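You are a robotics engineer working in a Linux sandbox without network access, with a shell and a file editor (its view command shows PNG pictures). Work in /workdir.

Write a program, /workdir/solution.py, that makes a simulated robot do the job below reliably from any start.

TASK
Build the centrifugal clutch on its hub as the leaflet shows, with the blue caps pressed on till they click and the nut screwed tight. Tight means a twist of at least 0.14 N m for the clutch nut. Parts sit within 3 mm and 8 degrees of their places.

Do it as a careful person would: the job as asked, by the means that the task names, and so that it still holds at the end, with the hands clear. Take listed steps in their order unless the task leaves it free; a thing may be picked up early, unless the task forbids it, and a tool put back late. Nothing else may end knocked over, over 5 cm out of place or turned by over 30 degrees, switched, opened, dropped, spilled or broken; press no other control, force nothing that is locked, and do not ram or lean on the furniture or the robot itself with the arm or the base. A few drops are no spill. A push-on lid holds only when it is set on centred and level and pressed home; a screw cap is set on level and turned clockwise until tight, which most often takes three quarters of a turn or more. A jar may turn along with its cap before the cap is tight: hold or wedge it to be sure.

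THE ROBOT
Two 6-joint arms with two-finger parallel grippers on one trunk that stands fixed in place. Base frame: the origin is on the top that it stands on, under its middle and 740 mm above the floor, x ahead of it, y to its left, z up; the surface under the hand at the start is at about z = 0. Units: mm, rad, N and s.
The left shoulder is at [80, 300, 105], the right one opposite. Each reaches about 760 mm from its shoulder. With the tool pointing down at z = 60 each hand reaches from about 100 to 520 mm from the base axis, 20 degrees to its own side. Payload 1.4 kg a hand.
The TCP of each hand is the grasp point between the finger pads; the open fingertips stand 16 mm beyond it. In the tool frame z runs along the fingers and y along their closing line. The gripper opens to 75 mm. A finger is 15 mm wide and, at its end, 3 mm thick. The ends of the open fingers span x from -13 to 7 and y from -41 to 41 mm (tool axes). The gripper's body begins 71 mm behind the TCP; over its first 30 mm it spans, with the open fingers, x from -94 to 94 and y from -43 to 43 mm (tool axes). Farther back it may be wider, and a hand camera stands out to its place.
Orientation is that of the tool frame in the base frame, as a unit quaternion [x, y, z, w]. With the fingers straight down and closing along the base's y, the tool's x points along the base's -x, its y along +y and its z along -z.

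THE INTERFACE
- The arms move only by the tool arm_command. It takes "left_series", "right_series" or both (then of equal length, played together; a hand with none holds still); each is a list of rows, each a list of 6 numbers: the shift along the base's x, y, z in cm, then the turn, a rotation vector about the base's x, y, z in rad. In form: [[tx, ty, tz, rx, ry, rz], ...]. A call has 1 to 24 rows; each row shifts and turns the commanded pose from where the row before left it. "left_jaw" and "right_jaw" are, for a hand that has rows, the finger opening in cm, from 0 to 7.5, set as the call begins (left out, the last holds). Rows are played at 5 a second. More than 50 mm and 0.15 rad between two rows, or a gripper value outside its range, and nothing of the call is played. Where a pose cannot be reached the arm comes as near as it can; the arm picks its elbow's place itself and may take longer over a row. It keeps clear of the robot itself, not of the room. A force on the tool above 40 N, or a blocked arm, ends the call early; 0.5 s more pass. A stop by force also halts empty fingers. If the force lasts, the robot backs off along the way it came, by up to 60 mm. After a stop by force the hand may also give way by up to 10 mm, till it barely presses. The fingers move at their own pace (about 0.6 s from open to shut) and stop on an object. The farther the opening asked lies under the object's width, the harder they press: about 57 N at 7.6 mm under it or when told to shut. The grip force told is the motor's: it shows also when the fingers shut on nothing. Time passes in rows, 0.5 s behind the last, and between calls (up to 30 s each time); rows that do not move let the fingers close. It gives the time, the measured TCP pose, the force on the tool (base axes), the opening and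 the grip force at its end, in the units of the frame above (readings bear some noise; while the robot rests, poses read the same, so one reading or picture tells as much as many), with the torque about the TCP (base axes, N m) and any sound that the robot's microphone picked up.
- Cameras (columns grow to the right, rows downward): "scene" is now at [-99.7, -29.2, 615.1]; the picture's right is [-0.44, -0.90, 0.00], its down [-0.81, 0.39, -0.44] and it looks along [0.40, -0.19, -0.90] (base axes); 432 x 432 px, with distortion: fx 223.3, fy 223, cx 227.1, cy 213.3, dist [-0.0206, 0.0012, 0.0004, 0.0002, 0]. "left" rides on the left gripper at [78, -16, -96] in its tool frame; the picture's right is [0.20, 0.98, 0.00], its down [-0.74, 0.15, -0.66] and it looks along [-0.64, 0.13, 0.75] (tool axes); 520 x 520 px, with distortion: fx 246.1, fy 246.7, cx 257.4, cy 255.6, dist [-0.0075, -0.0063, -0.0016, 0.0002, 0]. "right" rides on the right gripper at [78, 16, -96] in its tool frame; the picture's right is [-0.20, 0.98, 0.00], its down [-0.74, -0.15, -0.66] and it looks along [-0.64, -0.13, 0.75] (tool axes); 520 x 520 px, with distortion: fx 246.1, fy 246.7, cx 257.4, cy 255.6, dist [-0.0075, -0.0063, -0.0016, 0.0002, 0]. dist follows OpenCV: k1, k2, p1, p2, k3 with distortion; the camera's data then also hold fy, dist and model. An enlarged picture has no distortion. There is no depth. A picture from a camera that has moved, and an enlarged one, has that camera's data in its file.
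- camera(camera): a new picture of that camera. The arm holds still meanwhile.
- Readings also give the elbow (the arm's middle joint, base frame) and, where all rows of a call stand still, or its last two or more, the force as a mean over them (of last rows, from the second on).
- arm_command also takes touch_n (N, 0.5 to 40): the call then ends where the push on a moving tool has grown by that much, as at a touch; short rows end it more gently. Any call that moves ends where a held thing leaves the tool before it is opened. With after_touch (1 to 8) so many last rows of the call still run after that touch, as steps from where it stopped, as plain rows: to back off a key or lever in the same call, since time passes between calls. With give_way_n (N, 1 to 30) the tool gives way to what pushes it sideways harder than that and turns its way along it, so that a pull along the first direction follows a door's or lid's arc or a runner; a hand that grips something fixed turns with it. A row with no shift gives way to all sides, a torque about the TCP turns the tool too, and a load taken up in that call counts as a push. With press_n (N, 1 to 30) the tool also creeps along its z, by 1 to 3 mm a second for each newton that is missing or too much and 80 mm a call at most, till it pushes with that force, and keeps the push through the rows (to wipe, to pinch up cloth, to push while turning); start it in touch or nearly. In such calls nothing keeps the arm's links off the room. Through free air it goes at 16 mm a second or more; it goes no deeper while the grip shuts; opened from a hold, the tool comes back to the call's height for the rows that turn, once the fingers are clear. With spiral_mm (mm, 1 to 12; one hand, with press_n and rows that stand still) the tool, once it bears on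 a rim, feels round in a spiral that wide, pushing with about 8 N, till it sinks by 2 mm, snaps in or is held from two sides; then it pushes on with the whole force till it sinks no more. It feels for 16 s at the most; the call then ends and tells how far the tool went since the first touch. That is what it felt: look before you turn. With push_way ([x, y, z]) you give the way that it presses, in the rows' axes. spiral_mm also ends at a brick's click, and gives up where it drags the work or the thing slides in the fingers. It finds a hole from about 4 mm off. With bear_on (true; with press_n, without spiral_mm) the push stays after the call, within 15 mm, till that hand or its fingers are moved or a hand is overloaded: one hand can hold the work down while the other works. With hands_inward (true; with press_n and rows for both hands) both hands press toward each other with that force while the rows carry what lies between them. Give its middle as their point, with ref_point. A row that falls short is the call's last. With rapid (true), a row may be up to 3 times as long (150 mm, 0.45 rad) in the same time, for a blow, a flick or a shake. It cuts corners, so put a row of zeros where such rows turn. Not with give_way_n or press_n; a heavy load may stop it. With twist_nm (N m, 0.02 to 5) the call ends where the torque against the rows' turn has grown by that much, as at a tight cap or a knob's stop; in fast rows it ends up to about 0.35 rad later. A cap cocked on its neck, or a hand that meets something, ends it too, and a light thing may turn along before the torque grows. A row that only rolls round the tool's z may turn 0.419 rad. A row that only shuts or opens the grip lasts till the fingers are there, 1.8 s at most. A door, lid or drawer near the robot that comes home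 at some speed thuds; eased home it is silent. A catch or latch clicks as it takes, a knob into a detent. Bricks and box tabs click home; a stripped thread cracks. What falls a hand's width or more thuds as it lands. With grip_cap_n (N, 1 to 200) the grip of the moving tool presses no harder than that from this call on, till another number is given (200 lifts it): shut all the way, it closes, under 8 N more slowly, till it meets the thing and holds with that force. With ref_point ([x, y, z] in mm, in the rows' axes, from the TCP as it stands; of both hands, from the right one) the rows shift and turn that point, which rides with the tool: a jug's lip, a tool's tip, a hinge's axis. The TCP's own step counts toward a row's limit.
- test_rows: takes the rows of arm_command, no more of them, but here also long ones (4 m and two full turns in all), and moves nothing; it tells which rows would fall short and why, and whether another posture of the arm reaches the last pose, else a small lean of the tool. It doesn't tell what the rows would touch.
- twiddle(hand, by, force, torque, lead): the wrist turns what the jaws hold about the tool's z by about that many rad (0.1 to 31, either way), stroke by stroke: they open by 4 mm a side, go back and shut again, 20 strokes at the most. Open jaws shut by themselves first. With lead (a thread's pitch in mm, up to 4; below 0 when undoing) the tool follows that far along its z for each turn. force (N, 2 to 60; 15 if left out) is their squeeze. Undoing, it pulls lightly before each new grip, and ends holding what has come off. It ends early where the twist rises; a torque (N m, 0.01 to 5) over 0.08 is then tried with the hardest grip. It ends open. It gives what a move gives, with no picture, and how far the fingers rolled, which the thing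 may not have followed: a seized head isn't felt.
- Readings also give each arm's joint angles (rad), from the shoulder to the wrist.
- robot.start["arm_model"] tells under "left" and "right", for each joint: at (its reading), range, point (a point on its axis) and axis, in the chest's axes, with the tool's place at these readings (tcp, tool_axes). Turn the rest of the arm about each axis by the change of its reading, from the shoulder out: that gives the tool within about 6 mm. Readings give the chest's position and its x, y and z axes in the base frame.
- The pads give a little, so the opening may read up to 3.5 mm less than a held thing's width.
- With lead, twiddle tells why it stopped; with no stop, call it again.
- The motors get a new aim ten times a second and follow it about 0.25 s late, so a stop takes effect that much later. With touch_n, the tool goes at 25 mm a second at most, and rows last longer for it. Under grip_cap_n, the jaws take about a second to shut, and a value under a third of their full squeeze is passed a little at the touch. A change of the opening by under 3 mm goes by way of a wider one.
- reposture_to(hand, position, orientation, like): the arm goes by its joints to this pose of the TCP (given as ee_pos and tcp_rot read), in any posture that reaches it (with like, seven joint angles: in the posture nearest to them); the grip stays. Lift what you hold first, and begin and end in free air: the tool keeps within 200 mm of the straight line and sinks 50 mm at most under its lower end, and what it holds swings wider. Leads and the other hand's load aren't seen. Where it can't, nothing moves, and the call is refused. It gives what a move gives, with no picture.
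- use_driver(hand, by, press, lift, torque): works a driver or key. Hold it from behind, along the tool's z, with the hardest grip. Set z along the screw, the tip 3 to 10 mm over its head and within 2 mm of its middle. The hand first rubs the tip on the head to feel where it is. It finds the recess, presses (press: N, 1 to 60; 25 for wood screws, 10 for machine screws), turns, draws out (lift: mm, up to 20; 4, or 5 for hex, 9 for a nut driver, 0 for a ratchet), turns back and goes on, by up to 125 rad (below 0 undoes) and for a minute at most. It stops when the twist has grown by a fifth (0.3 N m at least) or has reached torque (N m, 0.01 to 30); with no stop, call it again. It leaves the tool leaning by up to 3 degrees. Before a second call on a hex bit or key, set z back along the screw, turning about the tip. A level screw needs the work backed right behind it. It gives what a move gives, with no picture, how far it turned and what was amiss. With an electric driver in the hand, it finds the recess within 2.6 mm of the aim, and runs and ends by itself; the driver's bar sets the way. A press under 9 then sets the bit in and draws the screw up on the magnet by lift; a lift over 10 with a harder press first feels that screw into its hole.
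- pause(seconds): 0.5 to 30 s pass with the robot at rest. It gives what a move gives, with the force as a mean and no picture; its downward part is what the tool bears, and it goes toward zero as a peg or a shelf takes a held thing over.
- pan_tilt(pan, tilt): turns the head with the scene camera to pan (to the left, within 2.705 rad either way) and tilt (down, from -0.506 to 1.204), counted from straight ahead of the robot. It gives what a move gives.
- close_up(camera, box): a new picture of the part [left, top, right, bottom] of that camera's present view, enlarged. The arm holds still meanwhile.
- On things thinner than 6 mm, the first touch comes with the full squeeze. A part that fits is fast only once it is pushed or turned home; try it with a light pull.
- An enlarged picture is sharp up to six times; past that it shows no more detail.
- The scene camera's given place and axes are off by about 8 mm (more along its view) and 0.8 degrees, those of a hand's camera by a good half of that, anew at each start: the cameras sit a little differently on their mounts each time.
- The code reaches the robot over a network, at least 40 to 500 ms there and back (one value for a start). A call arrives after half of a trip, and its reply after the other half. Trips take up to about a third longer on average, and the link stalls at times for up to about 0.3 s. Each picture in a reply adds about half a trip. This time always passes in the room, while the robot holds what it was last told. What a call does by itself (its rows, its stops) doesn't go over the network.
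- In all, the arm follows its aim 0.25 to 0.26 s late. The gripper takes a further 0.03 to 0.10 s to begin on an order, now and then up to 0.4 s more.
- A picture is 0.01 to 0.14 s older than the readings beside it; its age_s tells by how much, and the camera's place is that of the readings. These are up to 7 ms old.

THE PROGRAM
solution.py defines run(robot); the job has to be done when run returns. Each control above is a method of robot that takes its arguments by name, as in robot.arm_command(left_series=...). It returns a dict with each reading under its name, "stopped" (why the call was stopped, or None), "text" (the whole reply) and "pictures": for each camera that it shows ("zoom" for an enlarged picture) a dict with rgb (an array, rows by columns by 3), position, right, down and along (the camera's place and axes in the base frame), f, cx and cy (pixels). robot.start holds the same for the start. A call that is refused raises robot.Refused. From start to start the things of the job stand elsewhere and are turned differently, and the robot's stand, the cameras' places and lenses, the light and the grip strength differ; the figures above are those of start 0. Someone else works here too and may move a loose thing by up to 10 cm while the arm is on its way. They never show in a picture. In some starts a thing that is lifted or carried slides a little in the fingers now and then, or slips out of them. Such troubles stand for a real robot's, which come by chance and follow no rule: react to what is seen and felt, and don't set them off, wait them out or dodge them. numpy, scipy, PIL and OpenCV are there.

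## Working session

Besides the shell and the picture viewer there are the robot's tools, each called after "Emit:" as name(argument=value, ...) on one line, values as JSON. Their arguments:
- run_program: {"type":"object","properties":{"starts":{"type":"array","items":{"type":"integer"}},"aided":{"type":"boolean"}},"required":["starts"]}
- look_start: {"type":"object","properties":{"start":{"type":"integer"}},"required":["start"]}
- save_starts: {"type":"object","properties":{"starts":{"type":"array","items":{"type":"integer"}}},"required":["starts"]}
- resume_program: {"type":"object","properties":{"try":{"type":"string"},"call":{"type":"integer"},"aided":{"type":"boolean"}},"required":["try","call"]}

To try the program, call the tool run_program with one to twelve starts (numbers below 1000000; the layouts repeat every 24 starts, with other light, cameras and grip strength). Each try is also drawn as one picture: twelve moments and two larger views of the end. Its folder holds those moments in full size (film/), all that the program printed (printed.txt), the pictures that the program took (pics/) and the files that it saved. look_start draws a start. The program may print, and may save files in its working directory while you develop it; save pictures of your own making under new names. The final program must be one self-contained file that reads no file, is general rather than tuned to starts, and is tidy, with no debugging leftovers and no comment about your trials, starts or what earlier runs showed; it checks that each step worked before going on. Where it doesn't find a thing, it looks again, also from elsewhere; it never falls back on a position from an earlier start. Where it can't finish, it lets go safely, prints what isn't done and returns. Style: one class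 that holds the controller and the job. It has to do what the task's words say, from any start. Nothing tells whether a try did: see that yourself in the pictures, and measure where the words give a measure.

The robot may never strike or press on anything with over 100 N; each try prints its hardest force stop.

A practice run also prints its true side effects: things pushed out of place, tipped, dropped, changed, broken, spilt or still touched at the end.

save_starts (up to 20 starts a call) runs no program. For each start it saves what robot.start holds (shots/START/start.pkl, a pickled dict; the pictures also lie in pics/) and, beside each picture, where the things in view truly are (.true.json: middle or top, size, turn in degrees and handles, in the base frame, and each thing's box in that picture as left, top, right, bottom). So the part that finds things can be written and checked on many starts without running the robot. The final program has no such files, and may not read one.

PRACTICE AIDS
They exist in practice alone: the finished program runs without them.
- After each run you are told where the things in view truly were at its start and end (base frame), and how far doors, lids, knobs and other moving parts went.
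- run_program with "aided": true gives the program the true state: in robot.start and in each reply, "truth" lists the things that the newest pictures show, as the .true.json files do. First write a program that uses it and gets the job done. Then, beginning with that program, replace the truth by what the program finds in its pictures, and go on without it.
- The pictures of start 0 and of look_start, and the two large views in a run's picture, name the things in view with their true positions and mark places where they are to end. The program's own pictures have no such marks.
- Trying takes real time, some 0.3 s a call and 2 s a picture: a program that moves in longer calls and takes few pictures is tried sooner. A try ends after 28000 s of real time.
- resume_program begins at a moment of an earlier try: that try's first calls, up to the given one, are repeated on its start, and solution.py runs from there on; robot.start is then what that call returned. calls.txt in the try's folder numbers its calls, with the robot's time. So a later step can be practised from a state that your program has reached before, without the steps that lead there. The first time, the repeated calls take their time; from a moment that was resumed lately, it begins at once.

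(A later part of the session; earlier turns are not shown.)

View /workdir/view/ends.png

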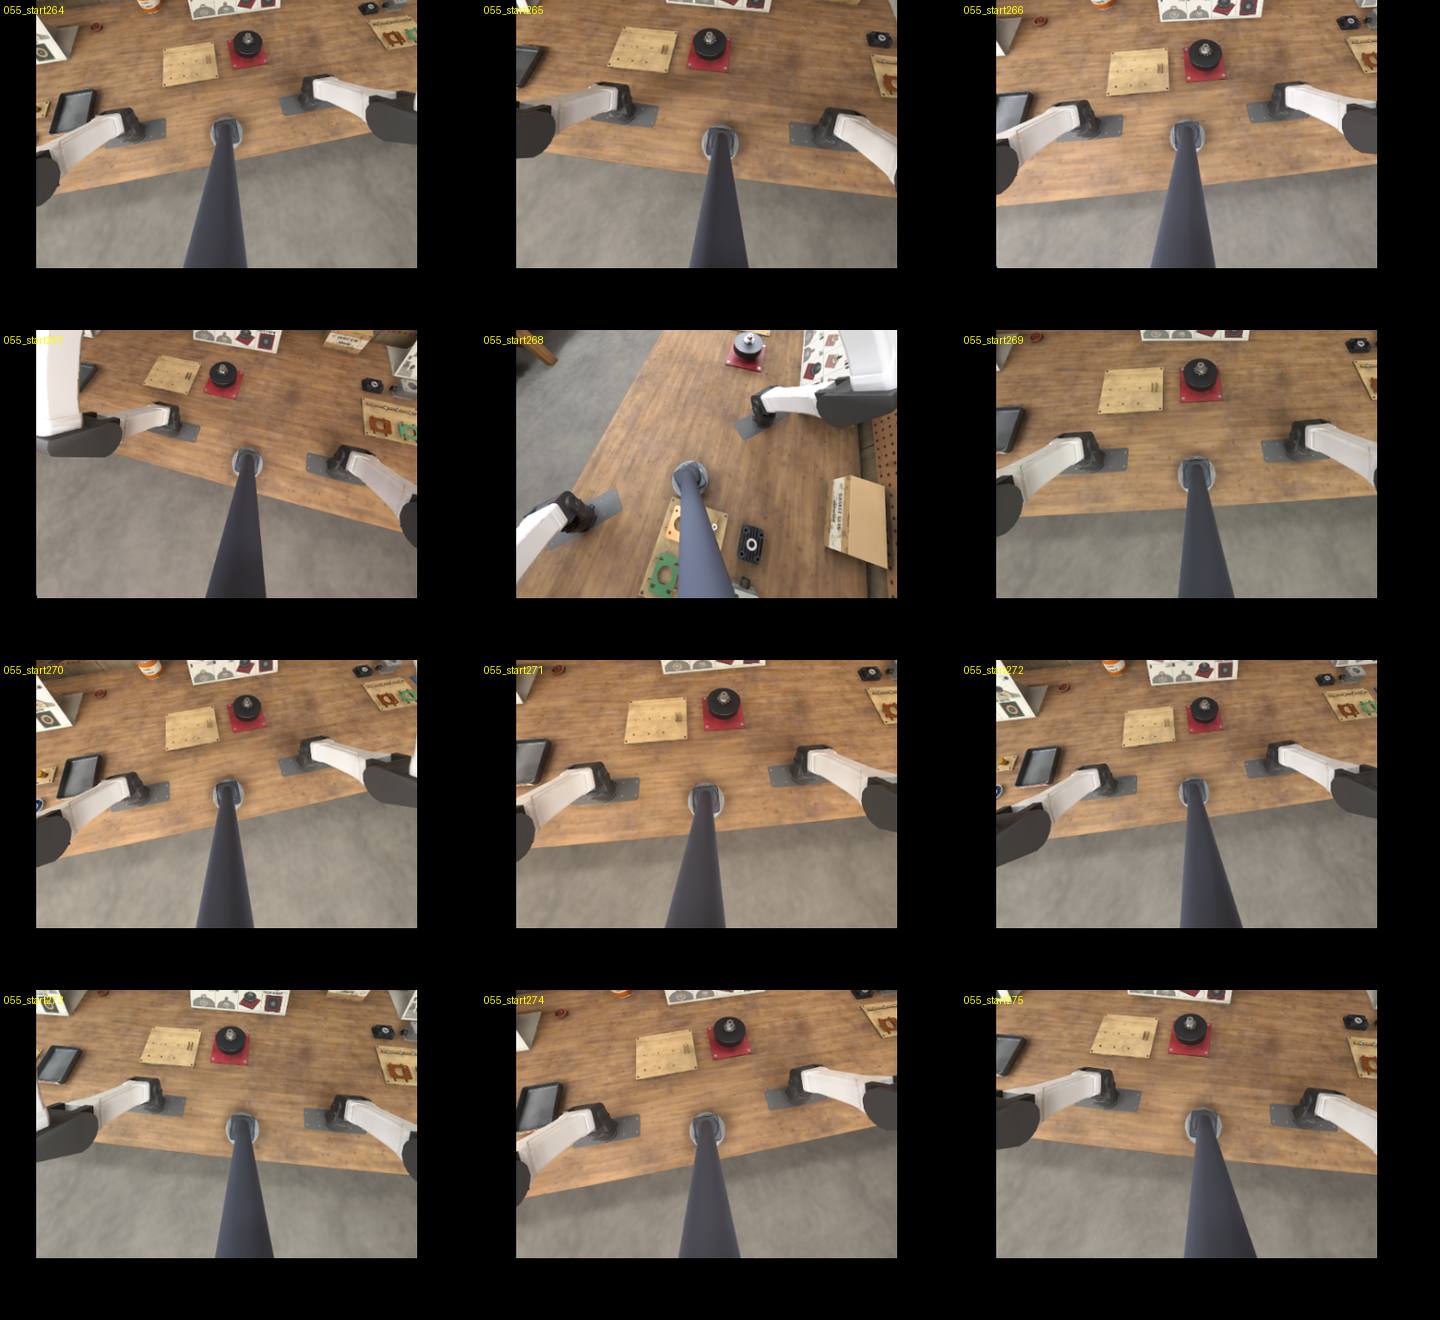

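Emit:
run_program(starts=[276,277,278,279,280,281,282,283,284,285,286,287], aided=false)

```text
start 276: the program ran to its end; ended at 1283 s after 1000 calls; force stops 1, the hardest at 51 N; side effects: none; picture: runs/056_start276/film.png
truly, at the start (base frame, mm): clutch shoe middle [137.0, 31.0, 8.0], turned -158.0 degrees; rubber damper middle [289.0, 313.0, 16.0], turned -23.0 degrees; clutch shoe middle [448.0, 138.0, 8.0], turned -111.0 degrees; bronze pivot bush middle [309.0, 157.0, 6.0], turned -175.0 degrees; rubber damper middle [414.0, 303.0, 7.0], turned -119.0 degrees; clutch shoe middle [502.0, -182.0, 8.0], turned 54.0 degrees; side plate middle [229.0, -111.0, 6.0], turned -133.0 degrees; needle bearing middle [395.0, -46.0, 24.0], turned 72.0 degrees; sprocket drum middle [374.0, -333.0, 24.0], turned 41.0 degrees; thrust washer middle [316.0, 240.0, 16.0], turned -95.0 degrees; blue retaining cap middle [360.0, 167.0, 5.0], turned 103.0 degrees; blue retaining cap middle [271.0, 440.0, 5.0], turned -164.0 degrees; clutch nut middle [340.0, -52.0, 8.0], turned 73.0 degrees; clutch leaflet middle [615.0, 130.0, 133.0], turned -90.0 degrees; cylinder head middle [445.0, -555.0, 12.0], turned -90.0 degrees; gasket set carton middle [675.0, -430.0, 55.0], turned -94.0 degrees
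truly, at the end (base frame, mm): clutch shoe middle [336.0, 51.0, 47.0], turned -89.0 degrees; clutch shoe middle [280.0, 57.0, 47.0], turned 150.0 degrees; clutch shoe middle [313.0, 102.0, 47.0], turned 29.0 degrees; side plate middle [310.0, 70.0, 61.0], turned -89.0 degrees; needle bearing middle [310.0, 70.0, 65.0], turned -120.0 degrees; sprocket drum middle [310.0, 70.0, 65.0], turned 134.0 degrees; thrust washer middle [311.0, 70.0, 91.0], turned 171.0 degrees; blue retaining cap middle [274.0, 80.0, 63.0], turned -2.0 degrees; blue retaining cap middle [319.0, 34.0, 63.0], turned 109.0 degrees; blue retaining cap middle [337.0, 96.0, 63.0], turned -156.0 degrees; clutch nut middle [310.0, 70.0, 100.0], turned 142.0 degrees
Trying again: the bush is not where it was seen.
Trying again: the left arm was stopped: stopped in row 4 (left hand): the force on the tool passed its limit at 51 N (the readings are from after the stop) (hand on the robot's body); the commanded pose is now the measured one.
Trying again: the bush is not where it was seen.
Trying again: the left arm was stopped: stopped in row 9 (left hand): the held thing left the tool; the commanded pose is now the measured one.
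The clutch is built.

start 277: the program ran to its end; ended at 753 s after 577 calls; force stops 0; side effects: none; picture: runs/056_start277/film.png
truly, at the start (base frame, mm): clutch shoe middle [173.0, -92.0, 8.0], turned -63.0 degrees; clutch shoe middle [435.0, -104.0, 8.0], turned 68.0 degrees; clutch shoe middle [393.0, -209.0, 8.0], turned -109.0 degrees; side plate middle [228.0, -382.0, 6.0], turned 23.0 degrees; needle bearing middle [128.0, 25.0, 24.0], turned -89.0 degrees; sprocket drum middle [434.0, -425.0, 24.0], turned -10.0 degrees; thrust washer middle [325.0, 107.0, 11.0], turned -125.0 degrees; blue retaining cap middle [305.0, 186.0, 14.0], turned -32.0 degrees; blue retaining cap middle [490.0, 238.0, 5.0], turned -26.0 degrees; blue retaining cap middle [276.0, 329.0, 5.0], turned 18.0 degrees; clutch nut middle [213.0, 126.0, 17.0], turned -92.0 degrees; hand cleaner tin middle [665.0, 320.0, 50.0], turned -100.0 degrees; clutch leaflet middle [607.0, -102.0, 133.0], turned -90.0 degrees; rusty recoil spring middle [570.0, 570.0, 7.0], turned -90.0 degrees; scrap tray middle [170.0, 565.0, 14.0], turned -90.0 degrees; gasket set carton middle [675.0, -580.0, 55.0], turned -94.0 degrees
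truly, at the end (base frame, mm): sprocket drum middle [310.0, -81.0, 65.0], turned 15.0 degrees; thrust washer middle [310.0, -79.0, 91.0], turned 46.0 degrees; blue retaining cap middle [319.0, -116.0, 63.0], turned 11.0 degrees; blue retaining cap middle [337.0, -54.0, 63.0], turned 49.0 degrees; blue retaining cap middle [274.0, -70.0, 63.0], turned -168.0 degrees; clutch nut middle [310.0, -80.0, 100.0], turned 50.0 degrees
The clutch is built.

start 278: the program ran to its end; ended at 905 s after 717 calls; force stops 0; side effects: none; picture: runs/056_start278/film.png
truly, at the start (base frame, mm): clutch shoe middle [414.0, 273.0, 8.0], turned 75.0 degrees; clutch shoe middle [47.0, 158.0, 8.0], turned -113.0 degrees; clutch shoe middle [357.0, 138.0, 8.0], turned 29.0 degrees; side plate middle [150.0, 45.0, 6.0], turned 101.0 degrees; needle bearing middle [449.0, 204.0, 24.0], turned -51.0 degrees; sprocket drum middle [373.0, 22.0, 24.0], turned 87.0 degrees; thrust washer middle [267.0, 517.0, 11.0], turned -68.0 degrees; clutch nut middle [379.0, 395.0, 8.0], turned -108.0 degrees; cylinder head middle [395.0, -305.0, 12.0], turned -90.0 degrees; thick head washer middle [295.0, -293.0, 19.0], turned -90.0 degrees; thick head washer middle [295.0, -341.0, 19.0], turned -90.0 degrees; finned cylinder middle [395.0, -422.0, 28.0], turned -90.0 degrees; thick head washer middle [295.0, -389.0, 19.0], turned -90.0 degrees; clutch leaflet middle [579.0, 320.0, 133.0], turned -90.0 degrees; copper head gasket middle [208.0, -310.0, 18.0], turned -90.0 degrees; green base gasket middle [207.0, -420.0, 18.0], turned -90.0 degrees
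truly, at the end (base frame, mm): clutch shoe middle [230.0, 306.0, 47.0], turned 150.0 degrees; clutch shoe middle [287.0, 301.0, 47.0], turned -89.0 degrees; clutch shoe middle [263.0, 352.0, 47.0], turned 29.0 degrees; side plate middle [261.0, 320.0, 61.0], turned 150.0 degrees; sprocket drum middle [260.0, 320.0, 65.0], turned 104.0 degrees; thrust washer middle [259.0, 320.0, 91.0], turned -167.0 degrees; blue retaining cap middle [287.0, 346.0, 63.0], turned 90.0 degrees; blue retaining cap middle [224.0, 330.0, 64.0], turned -79.0 degrees; clutch nut middle [260.0, 320.0, 100.0], turned 10.0 degrees
Trying again: the bush is not where it was seen.
The clutch is built.

start 279: the program ran to its end; ended at 936 s after 745 calls; force stops 0; side effects: none; picture: runs/056_start279/film.png
truly, at the start (base frame, mm): bronze pivot bush middle [413.0, 94.0, 8.0], turned -87.0 degrees; rubber damper middle [438.0, 43.0, 7.0], turned -76.0 degrees; clutch shoe middle [126.0, -81.0, 8.0], turned -119.0 degrees; rubber damper middle [308.0, 346.0, 7.0], turned -132.0 degrees; clutch shoe middle [377.0, -224.0, 8.0], turned 84.0 degrees; bronze pivot bush middle [141.0, 235.0, 8.0], turned -143.0 degrees; rubber damper middle [343.0, -134.0, 7.0], turned 159.0 degrees; clutch shoe middle [478.0, -119.0, 8.0], turned 88.0 degrees; side plate middle [276.0, -305.0, 6.0], turned -176.0 degrees; needle bearing middle [227.0, -11.0, 24.0], turned -13.0 degrees; sprocket drum middle [497.0, -327.0, 24.0], turned 95.0 degrees; thrust washer middle [252.0, 162.0, 11.0], turned -69.0 degrees; blue retaining cap middle [15.0, 176.0, 5.0], turned -18.0 degrees; blue retaining cap middle [202.0, -95.0, 5.0], turned -36.0 degrees; blue retaining cap middle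 [397.0, 356.0, 5.0], turned 136.0 degrees; clutch nut middle [134.0, 153.0, 8.0], turned -116.0 degrees
truly, at the end (base frame, mm): bronze pivot bush middle [337.0, -4.0, 47.0], turned -105.0 degrees; rubber damper middle [347.0, -40.0, 46.0], turned 80.0 degrees; rubber damper middle [301.0, 7.0, 46.0], turned 165.0 degrees; sprocket drum middle [310.0, -31.0, 65.0], turned 133.0 degrees; thrust washer middle [310.0, -30.0, 91.0], turned 145.0 degrees; blue retaining cap middle [337.0, -4.0, 64.0], turned -171.0 degrees; clutch nut middle [310.0, -30.0, 100.0], turned -15.0 degrees
Trying again: the damper is not where it was seen.
Trying again: the right arm was stopped: stopped in row 5 (right hand): the held thing left the tool; the commanded pose is now the measured one.
The clutch is built.

start 280: the program ran to its end; ended at 923 s after 673 calls; force stops 0; side effects: none; picture: runs/056_start280/film.png
truly, at the start (base frame, mm): rubber damper middle [427.0, 115.0, 7.0], turned 151.0 degrees; clutch shoe middle [178.0, -266.0, 8.0], turned -84.0 degrees; rubber damper middle [329.0, -269.0, 7.0], turned 115.0 degrees; clutch shoe middle [188.0, 10.0, 8.0], turned 126.0 degrees; clutch shoe middle [471.0, 27.0, 8.0], turned 82.0 degrees; side plate middle [297.0, -422.0, 6.0], turned 37.0 degrees; needle bearing middle [324.0, 102.0, 33.0], turned -123.0 degrees; sprocket drum middle [453.0, -476.0, 24.0], turned -167.0 degrees; thrust washer middle [272.0, 42.0, 15.0], turned -88.0 degrees; blue retaining cap middle [333.0, 289.0, 5.0], turned -120.0 degrees; blue retaining cap middle [496.0, 143.0, 5.0], turned -123.0 degrees; blue retaining cap middle [438.0, -133.0, 5.0], turned -73.0 degrees; clutch nut middle [467.0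, -69.0, 8.0], turned -172.0 degrees; hand cleaner tin middle [665.0, 270.0, 50.0], turned -100.0 degrees; rusty recoil spring middle [570.0, 520.0, 7.0], turned -90.0 degrees; clutch leaflet middle [623.0, -79.0, 133.0], turned -90.0 degrees
truly, at the end (base frame, mm): rubber damper middle [283.0, -156.0, 46.0], turned -95.0 degrees; bronze pivot bush middle [274.0, -120.0, 47.0], turned 86.0 degrees; clutch shoe middle [313.0, -98.0, 47.0], turned 30.0 degrees; bronze pivot bush middle [337.0, -104.0, 47.0], turned 120.0 degrees; clutch shoe middle [280.0, -143.0, 47.0], turned 150.0 degrees; needle bearing middle [310.0, -130.0, 65.0], turned 31.0 degrees; sprocket drum middle [310.0, -130.0, 65.0], turned -106.0 degrees; thrust washer middle [310.0, -130.0, 91.0], turned -55.0 degrees; blue retaining cap middle [274.0, -120.0, 63.0], turned 63.0 degrees; blue retaining cap middle [319.0, -166.0, 64.0], turned -88.0 degrees; clutch nut middle [310.0, -130.0, 100.0], turned -160.0 degrees
Trying again: the left hand does not find the hub.
Trying again: the bush is not where it was seen.
The clutch is built.

start 281: the program ran to its end; ended at 829 s after 660 calls; force stops 0; side effects: none; picture: runs/056_start281/film.png
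truly, at the start (base frame, mm): clutch shoe middle [197.0, -229.0, 8.0], turned -29.0 degrees; clutch shoe middle [190.0, -75.0, 8.0], turned -64.0 degrees; clutch shoe middle [195.0, -457.0, 8.0], turned -62.0 degrees; side plate middle [310.0, -442.0, 6.0], turned 80.0 degrees; needle bearing middle [428.0, -102.0, 24.0], turned -38.0 degrees; sprocket drum middle [448.0, -280.0, 24.0], turned -179.0 degrees; thrust washer middle [341.0, 54.0, 11.0], turned -93.0 degrees; blue retaining cap middle [413.0, -181.0, 5.0], turned 147.0 degrees; blue retaining cap middle [444.0, 81.0, 5.0], turned 86.0 degrees; clutch nut middle [476.0, -179.0, 8.0], turned 6.0 degrees; hand cleaner tin middle [665.0, 270.0, 50.0], turned -100.0 degrees; clutch leaflet middle [619.0, -108.0, 133.0], turned -89.0 degrees; rusty recoil spring middle [570.0, 520.0, 7.0], turned -90.0 degrees; scrap tray middle [170.0, 515.0, 14.0], turned -90.0 degrees; gasket set carton middle [675.0, -630.0, 55.0], turned -94.0 degrees
truly, at the end (base frame, mm): rubber damper middle [283.0, -156.0, 46.0], turned 149.0 degrees; clutch shoe middle [281.0, -143.0, 47.0], turned 149.0 degrees; clutch shoe middle [336.0, -149.0, 47.0], turned -91.0 degrees; bronze pivot bush middle [274.0, -120.0, 47.0], turned 117.0 degrees; clutch shoe middle [312.0, -98.0, 47.0], turned 28.0 degrees; side plate middle [310.0, -130.0, 61.0], turned 150.0 degrees; needle bearing middle [310.0, -130.0, 65.0], turned -74.0 degrees; sprocket drum middle [311.0, -129.0, 65.0], turned 164.0 degrees; thrust washer middle [310.0, -130.0, 91.0], turned -41.0 degrees; clutch nut middle [310.0, -130.0, 100.0], turned 43.0 degrees
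Trying again: the damper is not between the fingers.
The clutch is built.

start 282: the program ran to its end; ended at 709 s after 565 calls; force stops 0; side effects: none; picture: runs/056_start282/film.png
truly, at the start (base frame, mm): clutch shoe middle [277.0, 32.0, 8.0], turned -29.0 degrees; rubber damper middle [427.0, 117.0, 7.0], turned 65.0 degrees; clutch shoe middle [118.0, 40.0, 8.0], turned -19.0 degrees; bronze pivot bush middle [293.0, 284.0, 8.0], turned -114.0 degrees; clutch shoe middle [374.0, 13.0, 8.0], turned 92.0 degrees; side plate middle [89.0, -110.0, 6.0], turned -162.0 degrees; needle bearing middle [444.0, 174.0, 24.0], turned 108.0 degrees; sprocket drum middle [356.0, -132.0, 24.0], turned 67.0 degrees; thrust washer middle [259.0, 373.0, 11.0], turned -86.0 degrees; blue retaining cap middle [449.0, 442.0, 5.0], turned -15.0 degrees; clutch nut middle [418.0, 240.0, 8.0], turned 17.0 degrees; thick head washer middle [345.0, -443.0, 19.0], turned -90.0 degrees; cylinder head middle [445.0, -455.0, 12.0], turned -90.0 degrees; thick head washer middle [345.0, -491.0, 19.0], turned -90.0 degrees; copper head gasket middle [258.0, -460.0, 18.0], turned -90.0 degrees; clutch leaflet middle [619.0, 188.0, 133.0], turned -90.0 degrees
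truly, at the end (base frame, mm): rubber damper middle [283.0, 144.0, 46.0], turned 68.0 degrees; bronze pivot bush middle [273.0, 180.0, 47.0], turned -102.0 degrees; needle bearing middle [310.0, 170.0, 65.0], turned -180.0 degrees; sprocket drum middle [310.0, 170.0, 65.0], turned 105.0 degrees; thrust washer middle [311.0, 170.0, 91.0], turned -132.0 degrees; blue retaining cap middle [319.0, 134.0, 63.0], turned -81.0 degrees; clutch nut middle [310.0, 170.0, 100.0], turned 158.0 degrees
The clutch is built.

start 283: the program ran to its end; ended at 956 s after 627 calls; force stops 0; side effects: none; picture: runs/056_start283/film.png
truly, at the start (base frame, mm): clutch shoe middle [362.0, -195.0, 8.0], turned 87.0 degrees; clutch shoe middle [416.0, -323.0, 8.0], turned -62.0 degrees; bronze pivot bush middle [416.0, 293.0, 8.0], turned 138.0 degrees; clutch shoe middle [174.0, -54.0, 8.0], turned 68.0 degrees; side plate middle [259.0, -238.0, 6.0], turned 171.0 degrees; needle bearing middle [76.0, 106.0, 24.0], turned -53.0 degrees; sprocket drum middle [207.0, -409.0, 24.0], turned -108.0 degrees; thrust washer middle [326.0, 145.0, 15.0], turned -57.0 degrees; blue retaining cap middle [321.0, 203.0, 14.0], turned 152.0 degrees; blue retaining cap middle [424.0, 126.0, 5.0], turned -107.0 degrees; clutch nut middle [440.0, -64.0, 8.0], turned -133.0 degrees; hand cleaner tin middle [665.0, 370.0, 50.0], turned -100.0 degrees; clutch leaflet middle [617.0, -18.0, 133.0], turned -88.0 degrees; gasket set carton middle [675.0, -530.0, 55.0], turned -94.0 degrees; cylinder head middle [445.0, -655.0, 12.0], turned -90.0 degrees; rusty recoil spring middle [570.0, 620.0, 7.0], turned -90.0 degrees
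truly, at the end (base frame, mm): bronze pivot bush middle [319.0, -67.0, 47.0], turned -132.0 degrees; rubber damper middle [283.0, -56.0, 46.0], turned 53.0 degrees; clutch shoe middle [337.0, -50.0, 47.0], turned -90.0 degrees; bronze pivot bush middle [274.0, -20.0, 47.0], turned 60.0 degrees; rubber damper middle [346.0, -41.0, 46.0], turned 134.0 degrees; clutch shoe middle [280.0, -43.0, 47.0], turned 150.0 degrees; side plate middle [310.0, -30.0, 61.0], turned 150.0 degrees; needle bearing middle [310.0, -30.0, 65.0], turned 112.0 degrees; sprocket drum middle [310.0, -31.0, 65.0], turned 44.0 degrees; thrust washer middle [309.0, -30.0, 91.0], turned -126.0 degrees; blue retaining cap middle [319.0, -67.0, 64.0], turned 106.0 degrees; blue retaining cap middle [274.0, -20.0, 63.0], turned -92.0 degrees; blue retaining cap middle [337.0, -4.0, 64.0], turned -21.0 degrees; clutch nut middle [310.0, -30.0, 100.0], turned -63.0 degrees
The clutch is built.

start 284: the program ran to its end; ended at 838 s after 620 calls; force stops 0; side effects: none; picture: runs/056_start284/film.png
truly, at the start (base frame, mm): bronze pivot bush middle [416.0, 331.0, 8.0], turned -140.0 degrees; clutch shoe middle [332.0, -189.0, 8.0], turned -1.0 degrees; clutch shoe middle [440.0, 170.0, 8.0], turned -147.0 degrees; bronze pivot bush middle [439.0, -74.0, 8.0], turned 36.0 degrees; clutch shoe middle [172.0, -63.0, 8.0], turned -179.0 degrees; side plate middle [177.0, -206.0, 6.0], turned -21.0 degrees; needle bearing middle [154.0, 172.0, 24.0], turned 74.0 degrees; sprocket drum middle [419.0, -356.0, 24.0], turned 98.0 degrees; thrust washer middle [294.0, 175.0, 15.0], turned -91.0 degrees; blue retaining cap middle [400.0, -130.0, 5.0], turned -26.0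 degrees; blue retaining cap middle [356.0, 200.0, 14.0], turned -49.0 degrees; clutch nut middle [242.0, 68.0, 8.0], turned 84.0 degrees; hand cleaner tin middle [665.0, 370.0, 50.0], turned -100.0 degrees; clutch leaflet middle [605.0, 51.0, 133.0], turned -89.0 degrees; gasket set carton middle [675.0, -530.0, 55.0], turned -94.0 degrees; cylinder head middle [445.0, -655.0, 12.0], turned -90.0 degrees
truly, at the end (base frame, mm): bronze pivot bush middle [337.0, -4.0, 47.0], turned 166.0 degrees; clutch shoe middle [336.0, -50.0, 47.0], turned -90.0 degrees; sprocket drum middle [310.0, -31.0, 65.0], turned -166.0 degrees; thrust washer middle [310.0, -30.0, 91.0], turned -85.0 degrees; blue retaining cap middle [319.0, -66.0, 63.0], turned -75.0 degrees; clutch nut middle [310.0, -30.0, 100.0], turned 173.0 degrees
Trying again: the right arm was stopped: stopped in row 7 (right hand): the held thing left the tool; the commanded pose is now the measured one.
The clutch is built.

start 285: the program ran to its end; ended at 1034 s after 619 calls; force stops 0; side effects: none; picture: runs/056_start285/film.png
truly, at the start (base frame, mm): clutch shoe middle [202.0, -305.0, 8.0], turned -59.0 degrees; clutch shoe middle [422.0, -196.0, 8.0], turned 98.0 degrees; bronze pivot bush middle [425.0, -122.0, 8.0], turned -64.0 degrees; clutch shoe middle [171.0, -187.0, 8.0], turned 141.0 degrees; side plate middle [125.0, -454.0, 6.0], turned 32.0 degrees; needle bearing middle [413.0, 250.0, 24.0], turned 45.0 degrees; sprocket drum middle [320.0, -449.0, 24.0], turned 9.0 degrees; thrust washer middle [304.0, 71.0, 15.0], turned -54.0 degrees; blue retaining cap middle [317.0, -234.0, 5.0], turned 27.0 degrees; clutch nut middle [452.0, 81.0, 8.0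], turned -96.0 degrees; clutch leaflet middle [596.0, -122.0, 133.0], turned -90.0 degrees; hand cleaner tin middle [665.0, 270.0, 50.0], turned -100.0 degrees; rusty recoil spring middle [570.0, 520.0, 7.0], turned -90.0 degrees; scrap tray middle [170.0, 515.0, 14.0], turned -90.0 degrees; gasket set carton middle [675.0, -630.0, 55.0], turned -94.0 degrees
truly, at the end (base frame, mm): needle bearing middle [310.0, -130.0, 65.0], turned -161.0 degrees; sprocket drum middle [309.0, -130.0, 65.0], turned 44.0 degrees; thrust washer middle [311.0, -130.0, 91.0], turned -94.0 degrees; clutch nut middle [310.0, -130.0, 100.0], turned 43.0 degrees
The clutch is built.

start 286: the program ran to its end; ended at 1252 s after 722 calls; force stops 0; side effects: none; picture: runs/056_start286/film.png
truly, at the start (base frame, mm): clutch shoe middle [165.0, -275.0, 8.0], turned -154.0 degrees; rubber damper middle [338.0, 320.0, 7.0], turned 31.0 degrees; clutch shoe middle [464.0, -42.0, 8.0], turned -39.0 degrees; clutch shoe middle [415.0, -309.0, 8.0], turned -31.0 degrees; side plate middle [287.0, -564.0, 6.0], turned -31.0 degrees; needle bearing middle [311.0, 79.0, 33.0], turned 167.0 degrees; sprocket drum middle [447.0, -447.0, 24.0], turned 49.0 degrees; thrust washer middle [298.0, 30.0, 19.0], turned -90.0 degrees; clutch nut middle [152.0, -39.0, 8.0], turned -43.0 degrees; hand cleaner tin middle [665.0, 270.0, 50.0], turned -100.0 degrees; rusty recoil spring middle [570.0, 520.0, 7.0], turned -90.0 degrees; clutch leaflet middle [626.0, -91.0, 133.0], turned -90.0 degrees; scrap tray middle [170.0, 515.0, 14.0], turned -90.0 degrees; gasket set carton middle [675.0, -630.0, 55.0], turned -94.0 degrees
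truly, at the end (base frame, mm): rubber damper middle [301.0, -93.0, 46.0], turned 163.0 degrees; clutch shoe middle [336.0, -149.0, 47.0], turned -89.0 degrees; bronze pivot bush middle [274.0, -120.0, 47.0], turned 15.0 degrees; clutch shoe middle [280.0, -144.0, 47.0], turned 150.0 degrees; rubber damper middle [283.0, -156.0, 46.0], turned -163.0 degrees; side plate middle [310.0, -131.0, 61.0], turned 30.0 degrees; needle bearing middle [310.0, -130.0, 65.0], turned -39.0 degrees; sprocket drum middle [310.0, -131.0, 65.0], turned 74.0 degrees; thrust washer middle [310.0, -130.0, 91.0], turned 113.0 degrees; blue retaining cap middle [274.0, -120.0, 63.0], turned 78.0 degrees; blue retaining cap middle [337.0, -104.0, 64.0], turned -141.0 degrees; clutch nut middle [310.0, -130.0, 100.0], turned 40.0 degrees
Trying again: the damper is not where it was seen.
The clutch is built.

start 287: the program ran to its end; ended at 1071 s after 787 calls; force stops 0; side effects: none; picture: runs/056_start287/film.png
truly, at the start (base frame, mm): bronze pivot bush middle [218.0, 209.0, 17.0], turned -169.0 degrees; clutch shoe middle [153.0, -255.0, 8.0], turned 88.0 degrees; rubber damper middle [397.0, 143.0, 6.0], turned -91.0 degrees; clutch shoe middle [267.0, -342.0, 8.0], turned 106.0 degrees; bronze pivot bush middle [310.0, 295.0, 8.0], turned 149.0 degrees; rubber damper middle [418.0, -122.0, 7.0], turned -86.0 degrees; clutch shoe middle [358.0, -338.0, 8.0], turned 78.0 degrees; side plate middle [132.0, -459.0, 6.0], turned 29.0 degrees; needle bearing middle [283.0, 240.0, 11.0], turned 0.0 degrees; sprocket drum middle [433.0, -523.0, 24.0], turned -151.0 degrees; thrust washer middle [293.0, 76.0, 15.0], turned -74.0 degrees; blue retaining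 cap middle [178.0, -90.0, 5.0], turned -64.0 degrees; clutch nut middle [446.0, 240.0, 8.0], turned 28.0 degrees; clutch leaflet middle [613.0, -125.0, 133.0], turned -91.0 degrees; hand cleaner tin middle [665.0, 270.0, 50.0], turned -100.0 degrees; rusty recoil spring middle [570.0, 520.0, 7.0], turned -90.0 degrees
truly, at the end (base frame, mm): needle bearing middle [310.0, -130.0, 65.0], turned -24.0 degrees; sprocket drum middle [309.0, -131.0, 65.0], turned -137.0 degrees; thrust washer middle [310.0, -130.0, 91.0], turned -91.0 degrees; clutch nut middle [310.0, -130.0, 100.0], turned 40.0 degrees
Trying again: the washer does not sit right in the fingers.
Trying again: the washer does not sit right in the fingers.
The clutch is built.
```

```bash
cd /workdir && cp solution.py data/solution_v10.py && cat src/c_arm.py && cat tools/harness.py | head -120 && ls runs/056_start276/pics | wc -l && ls runs/056_start276/pics | head -5; ls runs/056_start276/film
```

```text
# ---------------------------------------------------------------- the arms
# Joint angles count about the axes below for both arms, from an arm stretched straight up.

ARM_FEET = {"left": np.array([60.0, 300, 105]), "right": np.array([60.0, -300, 105])}
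JOINT_AXES = [np.pad(np.cross(np.eye(3), axis), (0, 1)) for axis in (Z, Y, Y, Y, X, Z)]  # as cross products
LINKS = np.array([[20, 0, 0], [0, 0, 264], [-60, 0, 245], [0, 0, 74], [0, 0, 0], [44, 0, 166.3]])
JOINT_RANGE = np.array([[-2.58, -1.535, 0.3, -1.535, -1.535, -2.059],
                        [2.58, 2.059, 3.054, 1.535, 1.535, 2.059]])
REST = np.array([0, -0.6, 1.55, 0.4, 0, 0])
BACKLASH = 0.1 * DEG

# The mast and the arms' feet as capsules: start, run and radius.
BODY = [([26, 0, 0], 600 * Z - 261 * X, 6), ([-5, 0, 0], 13 * Z, 29),
        *[([x, y - 69, 25], 138 * Y, 16) for x, y, _ in ARM_FEET.values()],
        *[([x, y, 0], 97 * Z, 37) for x, y, _ in ARM_FEET.values()]]

# What makes an arm's readings differ from the truth: offsets of the six joints, and small steps
# of its foot, of its tool, and of its tool in the present posture alone. Usual values and spreads.
UNITS = np.r_[[DEG] * 6, [1, 1, 1, DEG, DEG, DEG] * 3]
USUAL_ERROR = UNITS * np.r_[0, 0.65, 0.2, 0, 0, 0, 0, 0, 0, 0, -1, 0, 1.3, 0, -0.8, 0, 0.15, -0.3, np.zeros(6)]
ERROR_SPREAD = UNITS * np.r_[1.2, 0.4, 0.5, 2.3, 1.5, 2.3, 10, 7, 2, 0.3, 0.3, 0.1,
                             0.5, 0.5, 0.5, 0.3, 0.3, 0.2, 0.9, 0.9, 0.9, 0.3, 0.3, 0.25]


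def tool_at(foot, joints):
    """The tool's pose for a set of joint angles, or for many."""
    T = shift(*foot)
    for axis, link, angle in zip(JOINT_AXES, LINKS, np.moveaxis(joints, -1, 0)[..., None, None]):
        T = T @ (np.eye(4) + np.sin(angle) * axis + (1 - np.cos(angle)) * (axis @ axis)) @ shift(*link)
    return T


def joints_for(foot, T):
    """The joint angles for a tool pose, or for many; out of range where it is out of reach."""
    R = T[..., :3, :3]
    wrist = T[..., :3, 3] - R @ LINKS[5] - foot
    turn = np.arctan2(wrist[..., 1], wrist[..., 0])
    cos, sin = np.cos(turn)[..., None], np.sin(turn)[..., None]
    outward, sideways = cos * R[..., 0, :] + sin * R[..., 1, :], cos * R[..., 1, :] - sin * R[..., 0, :]
    pitch = np.arctan2(outward[..., 2], R[..., 2, 2])
    pitch = wrap(pitch - 2) + 2
    out = norm(wrist[..., :2]) - LINKS[0, 0] - LINKS[3, 2] * np.sin(pitch)
    up = wrist[..., 2] - LINKS[3, 2] * np.cos(pitch)
    upper, fore = norm(LINKS[1:3])
    bend = np.arccos(np.clip((out ** 2 + up ** 2 - upper ** 2 - fore ** 2) / (2 * upper * fore), -1, 1))
    shoulder = np.arctan2(out, up) - np.arctan2(fore * np.sin(bend), upper + fore * np.cos(bend))
    elbow = bend - np.arctan2(LINKS[2, 0], LINKS[2, 2])
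    return np.stack([turn, shoulder, elbow, pitch - shoulder - elbow,
                     -np.arcsin(np.clip(sideways[..., 2], -1, 1)),
                     np.arctan2(sideways[..., 0], sideways[..., 1])], -1)


def slack(joints):
    """How far each joint is from its nearer limit."""
    return np.minimum(joints - JOINT_RANGE[0], JOINT_RANGE[1] - joints)


def body_gap(arm, joints, opening):
    """About how much nearer to its body the robot would let the hand come, for each set of joint angles."""
    balls = np.array([[91, -19 * np.sign(arm.foot[1]), -91, 36], [-45, 0, -176, 70]] +
                     [[x, side * y, z, radius] for side in (-1, 1) for x, y, z, radius in
                      ([-73, 25, -57, 52], [-8, 25, -57, 52], [-16, opening / 2, -20, 56], [0, opening / 2, 8, 44])])
    points, least = riding(tool_at(arm.foot, joints), balls), np.inf
    shoulder, elbow = (tool_at(arm.foot, joints[..., :count])[..., None, :3, 3] for count in (1, 2))
    for start, run, radius in [*BODY, (shoulder, elbow - shoulder, 20)]:
        along = np.clip(((points - start) * run).sum(-1) / norm(run) ** 2, 0, 1)[..., None]
        least = np.minimum(least, norm(points - start - along * run) - radius - balls[:, 3])
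    return least.min(-1)


def true_tool(arm, joints, error):
    """Where the tool is when the joints are read at these angles."""
    joints = joints + error[:6] + [arm.play, 0, 0, 0, 0, 0]
    return shift(*arm.foot) @ nudge(error[6:12]) @ tool_at(np.zeros(3), joints) @ nudge(error[12:18] + error[18:])


def joints_to_reach(arm, T):
    """The joint readings at which the tool truly is at this pose, or at these poses."""
    foot, tool = shift(*arm.foot) @ nudge(arm.error[6:12]), nudge(arm.error[12:18] + arm.error[18:])
    return joints_for(np.zeros(3), inv(foot) @ T @ inv(tool)) - arm.error[:6]


def true_joints(arm, T):
    """Where the joints themselves then stand: a wrist that is read askew also hides a longer or shorter reach."""
    return joints_for(-180 * arm.error[3] * X, inv(shift(*arm.foot) @ nudge(arm.error[6:12])) @ T)


def raised(arm, T, height, spare=0.01):
    """The pose lifted to a height, and leaning outward till elbow and wrist have so much to spare."""
    place = np.r_[T[:2, 3], height]
    across = np.cross(unit((place - arm.foot) * [1, 1, 0]), Z)
    poses = np.array([pose(rot(across * lean * DEG) @ T[:3, :3], place) for lean in range(0, 60, 2)])
    least = np.minimum(slack(joints_to_reach(arm, poses)), slack(true_joints(arm, poses)) + 0.02)
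    return poses[np.minimum(least[:, 2:4].min(1), spare).argmax()]


def ladder(arm, T, heights, spare=0.01):
    """The joint readings for a pose as it is lifted to each of these heights."""
    return [joints_to_reach(arm, raised(arm, T, height, spare)) for height in heights]


def sweep(foot, start, end):
    """Tool poses, a row apart, on the even way between two sets of joint angles."""
    fine = tool_at(foot, np.linspace(start, end, 9))
    steps = np.array([step_of(inv(a) @ b) for a, b in zip(fine, fine[1:])])
    rows = int(8 * max(norm(steps[:, :3]).max() / 42, norm(steps[:, 3:]).max() / 0.135)) + 1
    return list(tool_at(foot, np.linspace(start, end, rows + 1)[1:]))


def rows_along(way):
    """The rows of a command that lead from each of these poses to the next."""
    return [np.r_[(b - a)[:3, 3] / 10, rotvec(b @ inv(a))].tolist() for a, b in zip(way, way[1:])]
"""dev harness: tracing, checkpoints, resume"""
import lib,os,time,traceback
from lib import *
S=Record(calls=0,n=0,log=None,t0=time.time(),truth={},spent={},limit=1400,troubles=0)
class Spy:
    def __init__(s,r): s.r=r; s.start=r.start; s.Refused=r.Refused
    def __getattr__(s,k):
        def f(**kw):
            S.calls+=1
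            if S.calls>S.limit: raise KeyboardInterrupt('call limit')
            t=time.time(); r=getattr(s.r,k)(**kw); S.last=r; S.spent[k]=S.spent.get(k,0)+time.time()-t
            if r.get('pictures'): S.truth=r.get('truth')
            if k=='arm_command':
                with open('log.pkl','ab') as fh: pickle.dump((S.calls,kw,{a:b for a,b in r.items() if a not in('pictures','truth')}),fh)
            extra=[l for l in r['text'].split('\n') if not l.startswith(('stops so far','clock','left_','right_','left joints allow','right joints allow','chest','head')) and 'times; it has' not in l and l.strip() not in ('','taken')]
            if extra: note('TEXT',k,' | '.join(extra)[:400])
            return r
        return f
def fmt(x):
    if isinstance(x,(np.ndarray,list)):
        x=np.array(x,float)
        if x.shape==(6,): x=x/UNITS[6:12]
        return '['+' '.join('%.1f'%v for v in x.ravel())+']'
    return '%.2f'%x if isinstance(x,(float,np.floating)) else str(x)
def note(*a):
    if a[0] is None:
        if not hasattr(a[1],'rgb'): a[1].dbg=(a[2].score,a[2].shown,a[3],a[4]); return
        view,p,f=a[1:]; f=sorted([q for q in f if norm(middle(q)-middle(p))<10],key=lambda q:-q.merit); im=view.rgb[...,::-1].copy()
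        pickle.dump((Record(**{**view.__dict__,'smooth':None}),p),open('cl%d.pkl'%S.calls,'wb'))
        for q in f[:1]:
            for u in visible_edges(view,KINDS[p.name].form,inv(view.pose)@q.pose)[1]: cv2.circle(im,tuple(np.round(u*8).astype(int)),8,(0,255,0),-1,cv2.LINE_AA,3)
        cv2.imwrite('t%04d.jpg'%S.calls,im)
        other=[q for q in f if angle_between(q.pose[:3,2],f[0].pose[:3,2])>1]
        return note('close',p.name,p.merit,tipping(p.pose),'->',*([f[0].merit,tipping(f[0].pose),*f[0].dbg] if f else []),*(['other',other[0].merit] if other else []))
    if S.log is None: S.log=open('trace.txt','w')
    print(S.calls,*map(fmt,a),file=S.log,flush=True)
    S.troubles=0 if a[0]=='CK' else S.troubles+(a[0]=='TROUBLE')
    if a[0]=='TROUBLE' and S.troubles>=5: raise KeyboardInterrupt('troubles')
def trace(view,tag,form,found,guess,others=()):
    if found: note(tag,found.score,found.shown,step_of(inv(guess)@found.pose))
    else: note(tag,'nothing')
    im=view.rgb[...,::-1].copy(); cv2.drawContours(im,cv2.findContours(view.masked,cv2.RETR_LIST,cv2.CHAIN_APPROX_SIMPLE)[0],-1,(255,0,255))
    for u in visible_edges(view,form,found.pose if found else guess,others)[1]: cv2.circle(im,tuple(np.round(u*8).astype(int)),8,(0,255,0),-1,cv2.LINE_AA,3)
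    cv2.putText(im,'%s %.2f'%(tag,found.score if found else 0),(3,510),0,.6,(0,255,255),2); cv2.imwrite('t%04d.jpg'%S.calls,im,[1,85])
    name=[k for k,v in KINDS.items() if v.form is form]
    with open('views.pkl','ab') as f: pickle.dump(dict(call=S.calls,tag=tag,name=name[0] if name else 'hub',jpg=cv2.imencode('.jpg',view.rgb,[1,96,cv2.IMWRITE_JPEG_SAMPLING_FACTOR,cv2.IMWRITE_JPEG_SAMPLING_FACTOR_444])[1],lens=view.lens,mask=cv2.imencode('.png',view.masked)[1],guess=guess,found=found),f)
def checkpoint(b):
    pickle.dump({k:v for k,v in b.__dict__.items() if k not in('robot','reading')} | {'arms':[Record(**{**a.__dict__,'view':Record(**{**a.view.__dict__,'smooth':None,'rgb':[0]*520,'masked':None})}) for a in b.arms]},open('ck%d.pkl'%S.calls,'wb'))
    note('CK','t=%.0f'%(time.time()-S.t0),'clock',b.reading.get('clock'))
    pickle.dump({k:v for k,v in b.reading.items() if k not in('pictures','truth')},open('rd%d.pkl'%S.calls,'wb'))
def show(view,found,likeliest):
    im=draw(view,[(KINDS[p.name].form,inv(view.pose)@p.pose) for p in likeliest][:0])
    for p in found:
        u=project(view,apply(inv(view.pose),middle(p))).astype(int); ok=any(p is q for q in likeliest)
        cv2.putText(im,'%s %.2f'%(p.name,p.merit),(int(u[0])+12,int(u[1])-10),0,.7,(0,255,0) if ok else (0,0,255),2); cv2.circle(im,(int(u[0]),int(u[1])),3,(255,255,0),-1)
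    cv2.imwrite('t%04d.jpg'%S.calls,im,[1,80])
    pickle.dump(Record(**{**view.__dict__,'smooth':None,'masked':None,'rgb':cv2.imencode('.jpg',view.rgb,[1,96,cv2.IMWRITE_JPEG_SAMPLING_FACTOR,cv2.IMWRITE_JPEG_SAMPLING_FACTOR_444])[1]}),open('sv%d.pkl'%S.calls,'wb'))
    note('SURVEY',len(likeliest),' '.join('%s%s %.2f%s%s'%('' if any(p is q for q in likeliest) else '~',p.name,p.merit,'' if upright(p) else 'T','h'*p.by_hand) for p in found if p.by_hand or (p.merit<.66 and any(p is q for q in likeliest)) or (p.merit>.5 and not any(p is q for q in likeliest)) or (not upright(p) and any(p is q for q in likeliest))))
lib.note,lib.trace,lib.checkpoint,lib.show=note,trace,checkpoint,show
def make(robot,resume=None):
    if not resume: return ClutchBuilder(Spy(robot))
    run,call=resume; b=ClutchBuilder.__new__(ClutchBuilder); b.__dict__=pickle.load(open(f'/workdir/runs/{run}/ck{call}.pkl','rb'))
    b.reading=pickle.load(open(f'/workdir/runs/{run}/rd{call}.pkl','rb')); b.robot=Spy(robot); S.calls=call; return b
def full(robot,resume=None):
    b=make(robot,resume)
    def f():
        if resume: ClutchBuilder.find_fingers=ClutchBuilder.find_hub=lambda *a: True
        b.run()
        v=b.enlarge('scene',b.whole_view('scene'),project(b.whole_view('scene'),apply(inv(b.head)@b.hub,[[0,0,60]]))); cv2.imwrite('end.jpg',v.rgb[...,::-1])
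    go(f)
def go(f):
    try: f()
    except BaseException: note(traceback.format_exc()[-700:] if sys.exc_info()[0] is not KeyboardInterrupt else 'ABORT')
    note('END t=%.0f'%(time.time()-S.t0),time.strftime('%H:%M:%S'),str({k:int(v) for k,v in S.spent.items()}))
def tru(word): return [(t['centre'],t['yaw'],t['tilt']) for t in (S.last.get('truth') or []) if word in t['name']]
958
000_left.json
000_left.png
000_right.json
000_right.png
000_scene.json
00_0s.png
01_38s.png
02_68s.png
03_118s.png
04_212s.png
05_298s.png
06_429s.png
07_593s.png
08_776s.png
09_943s.png
10_1107s.png
11_1283s.png
```

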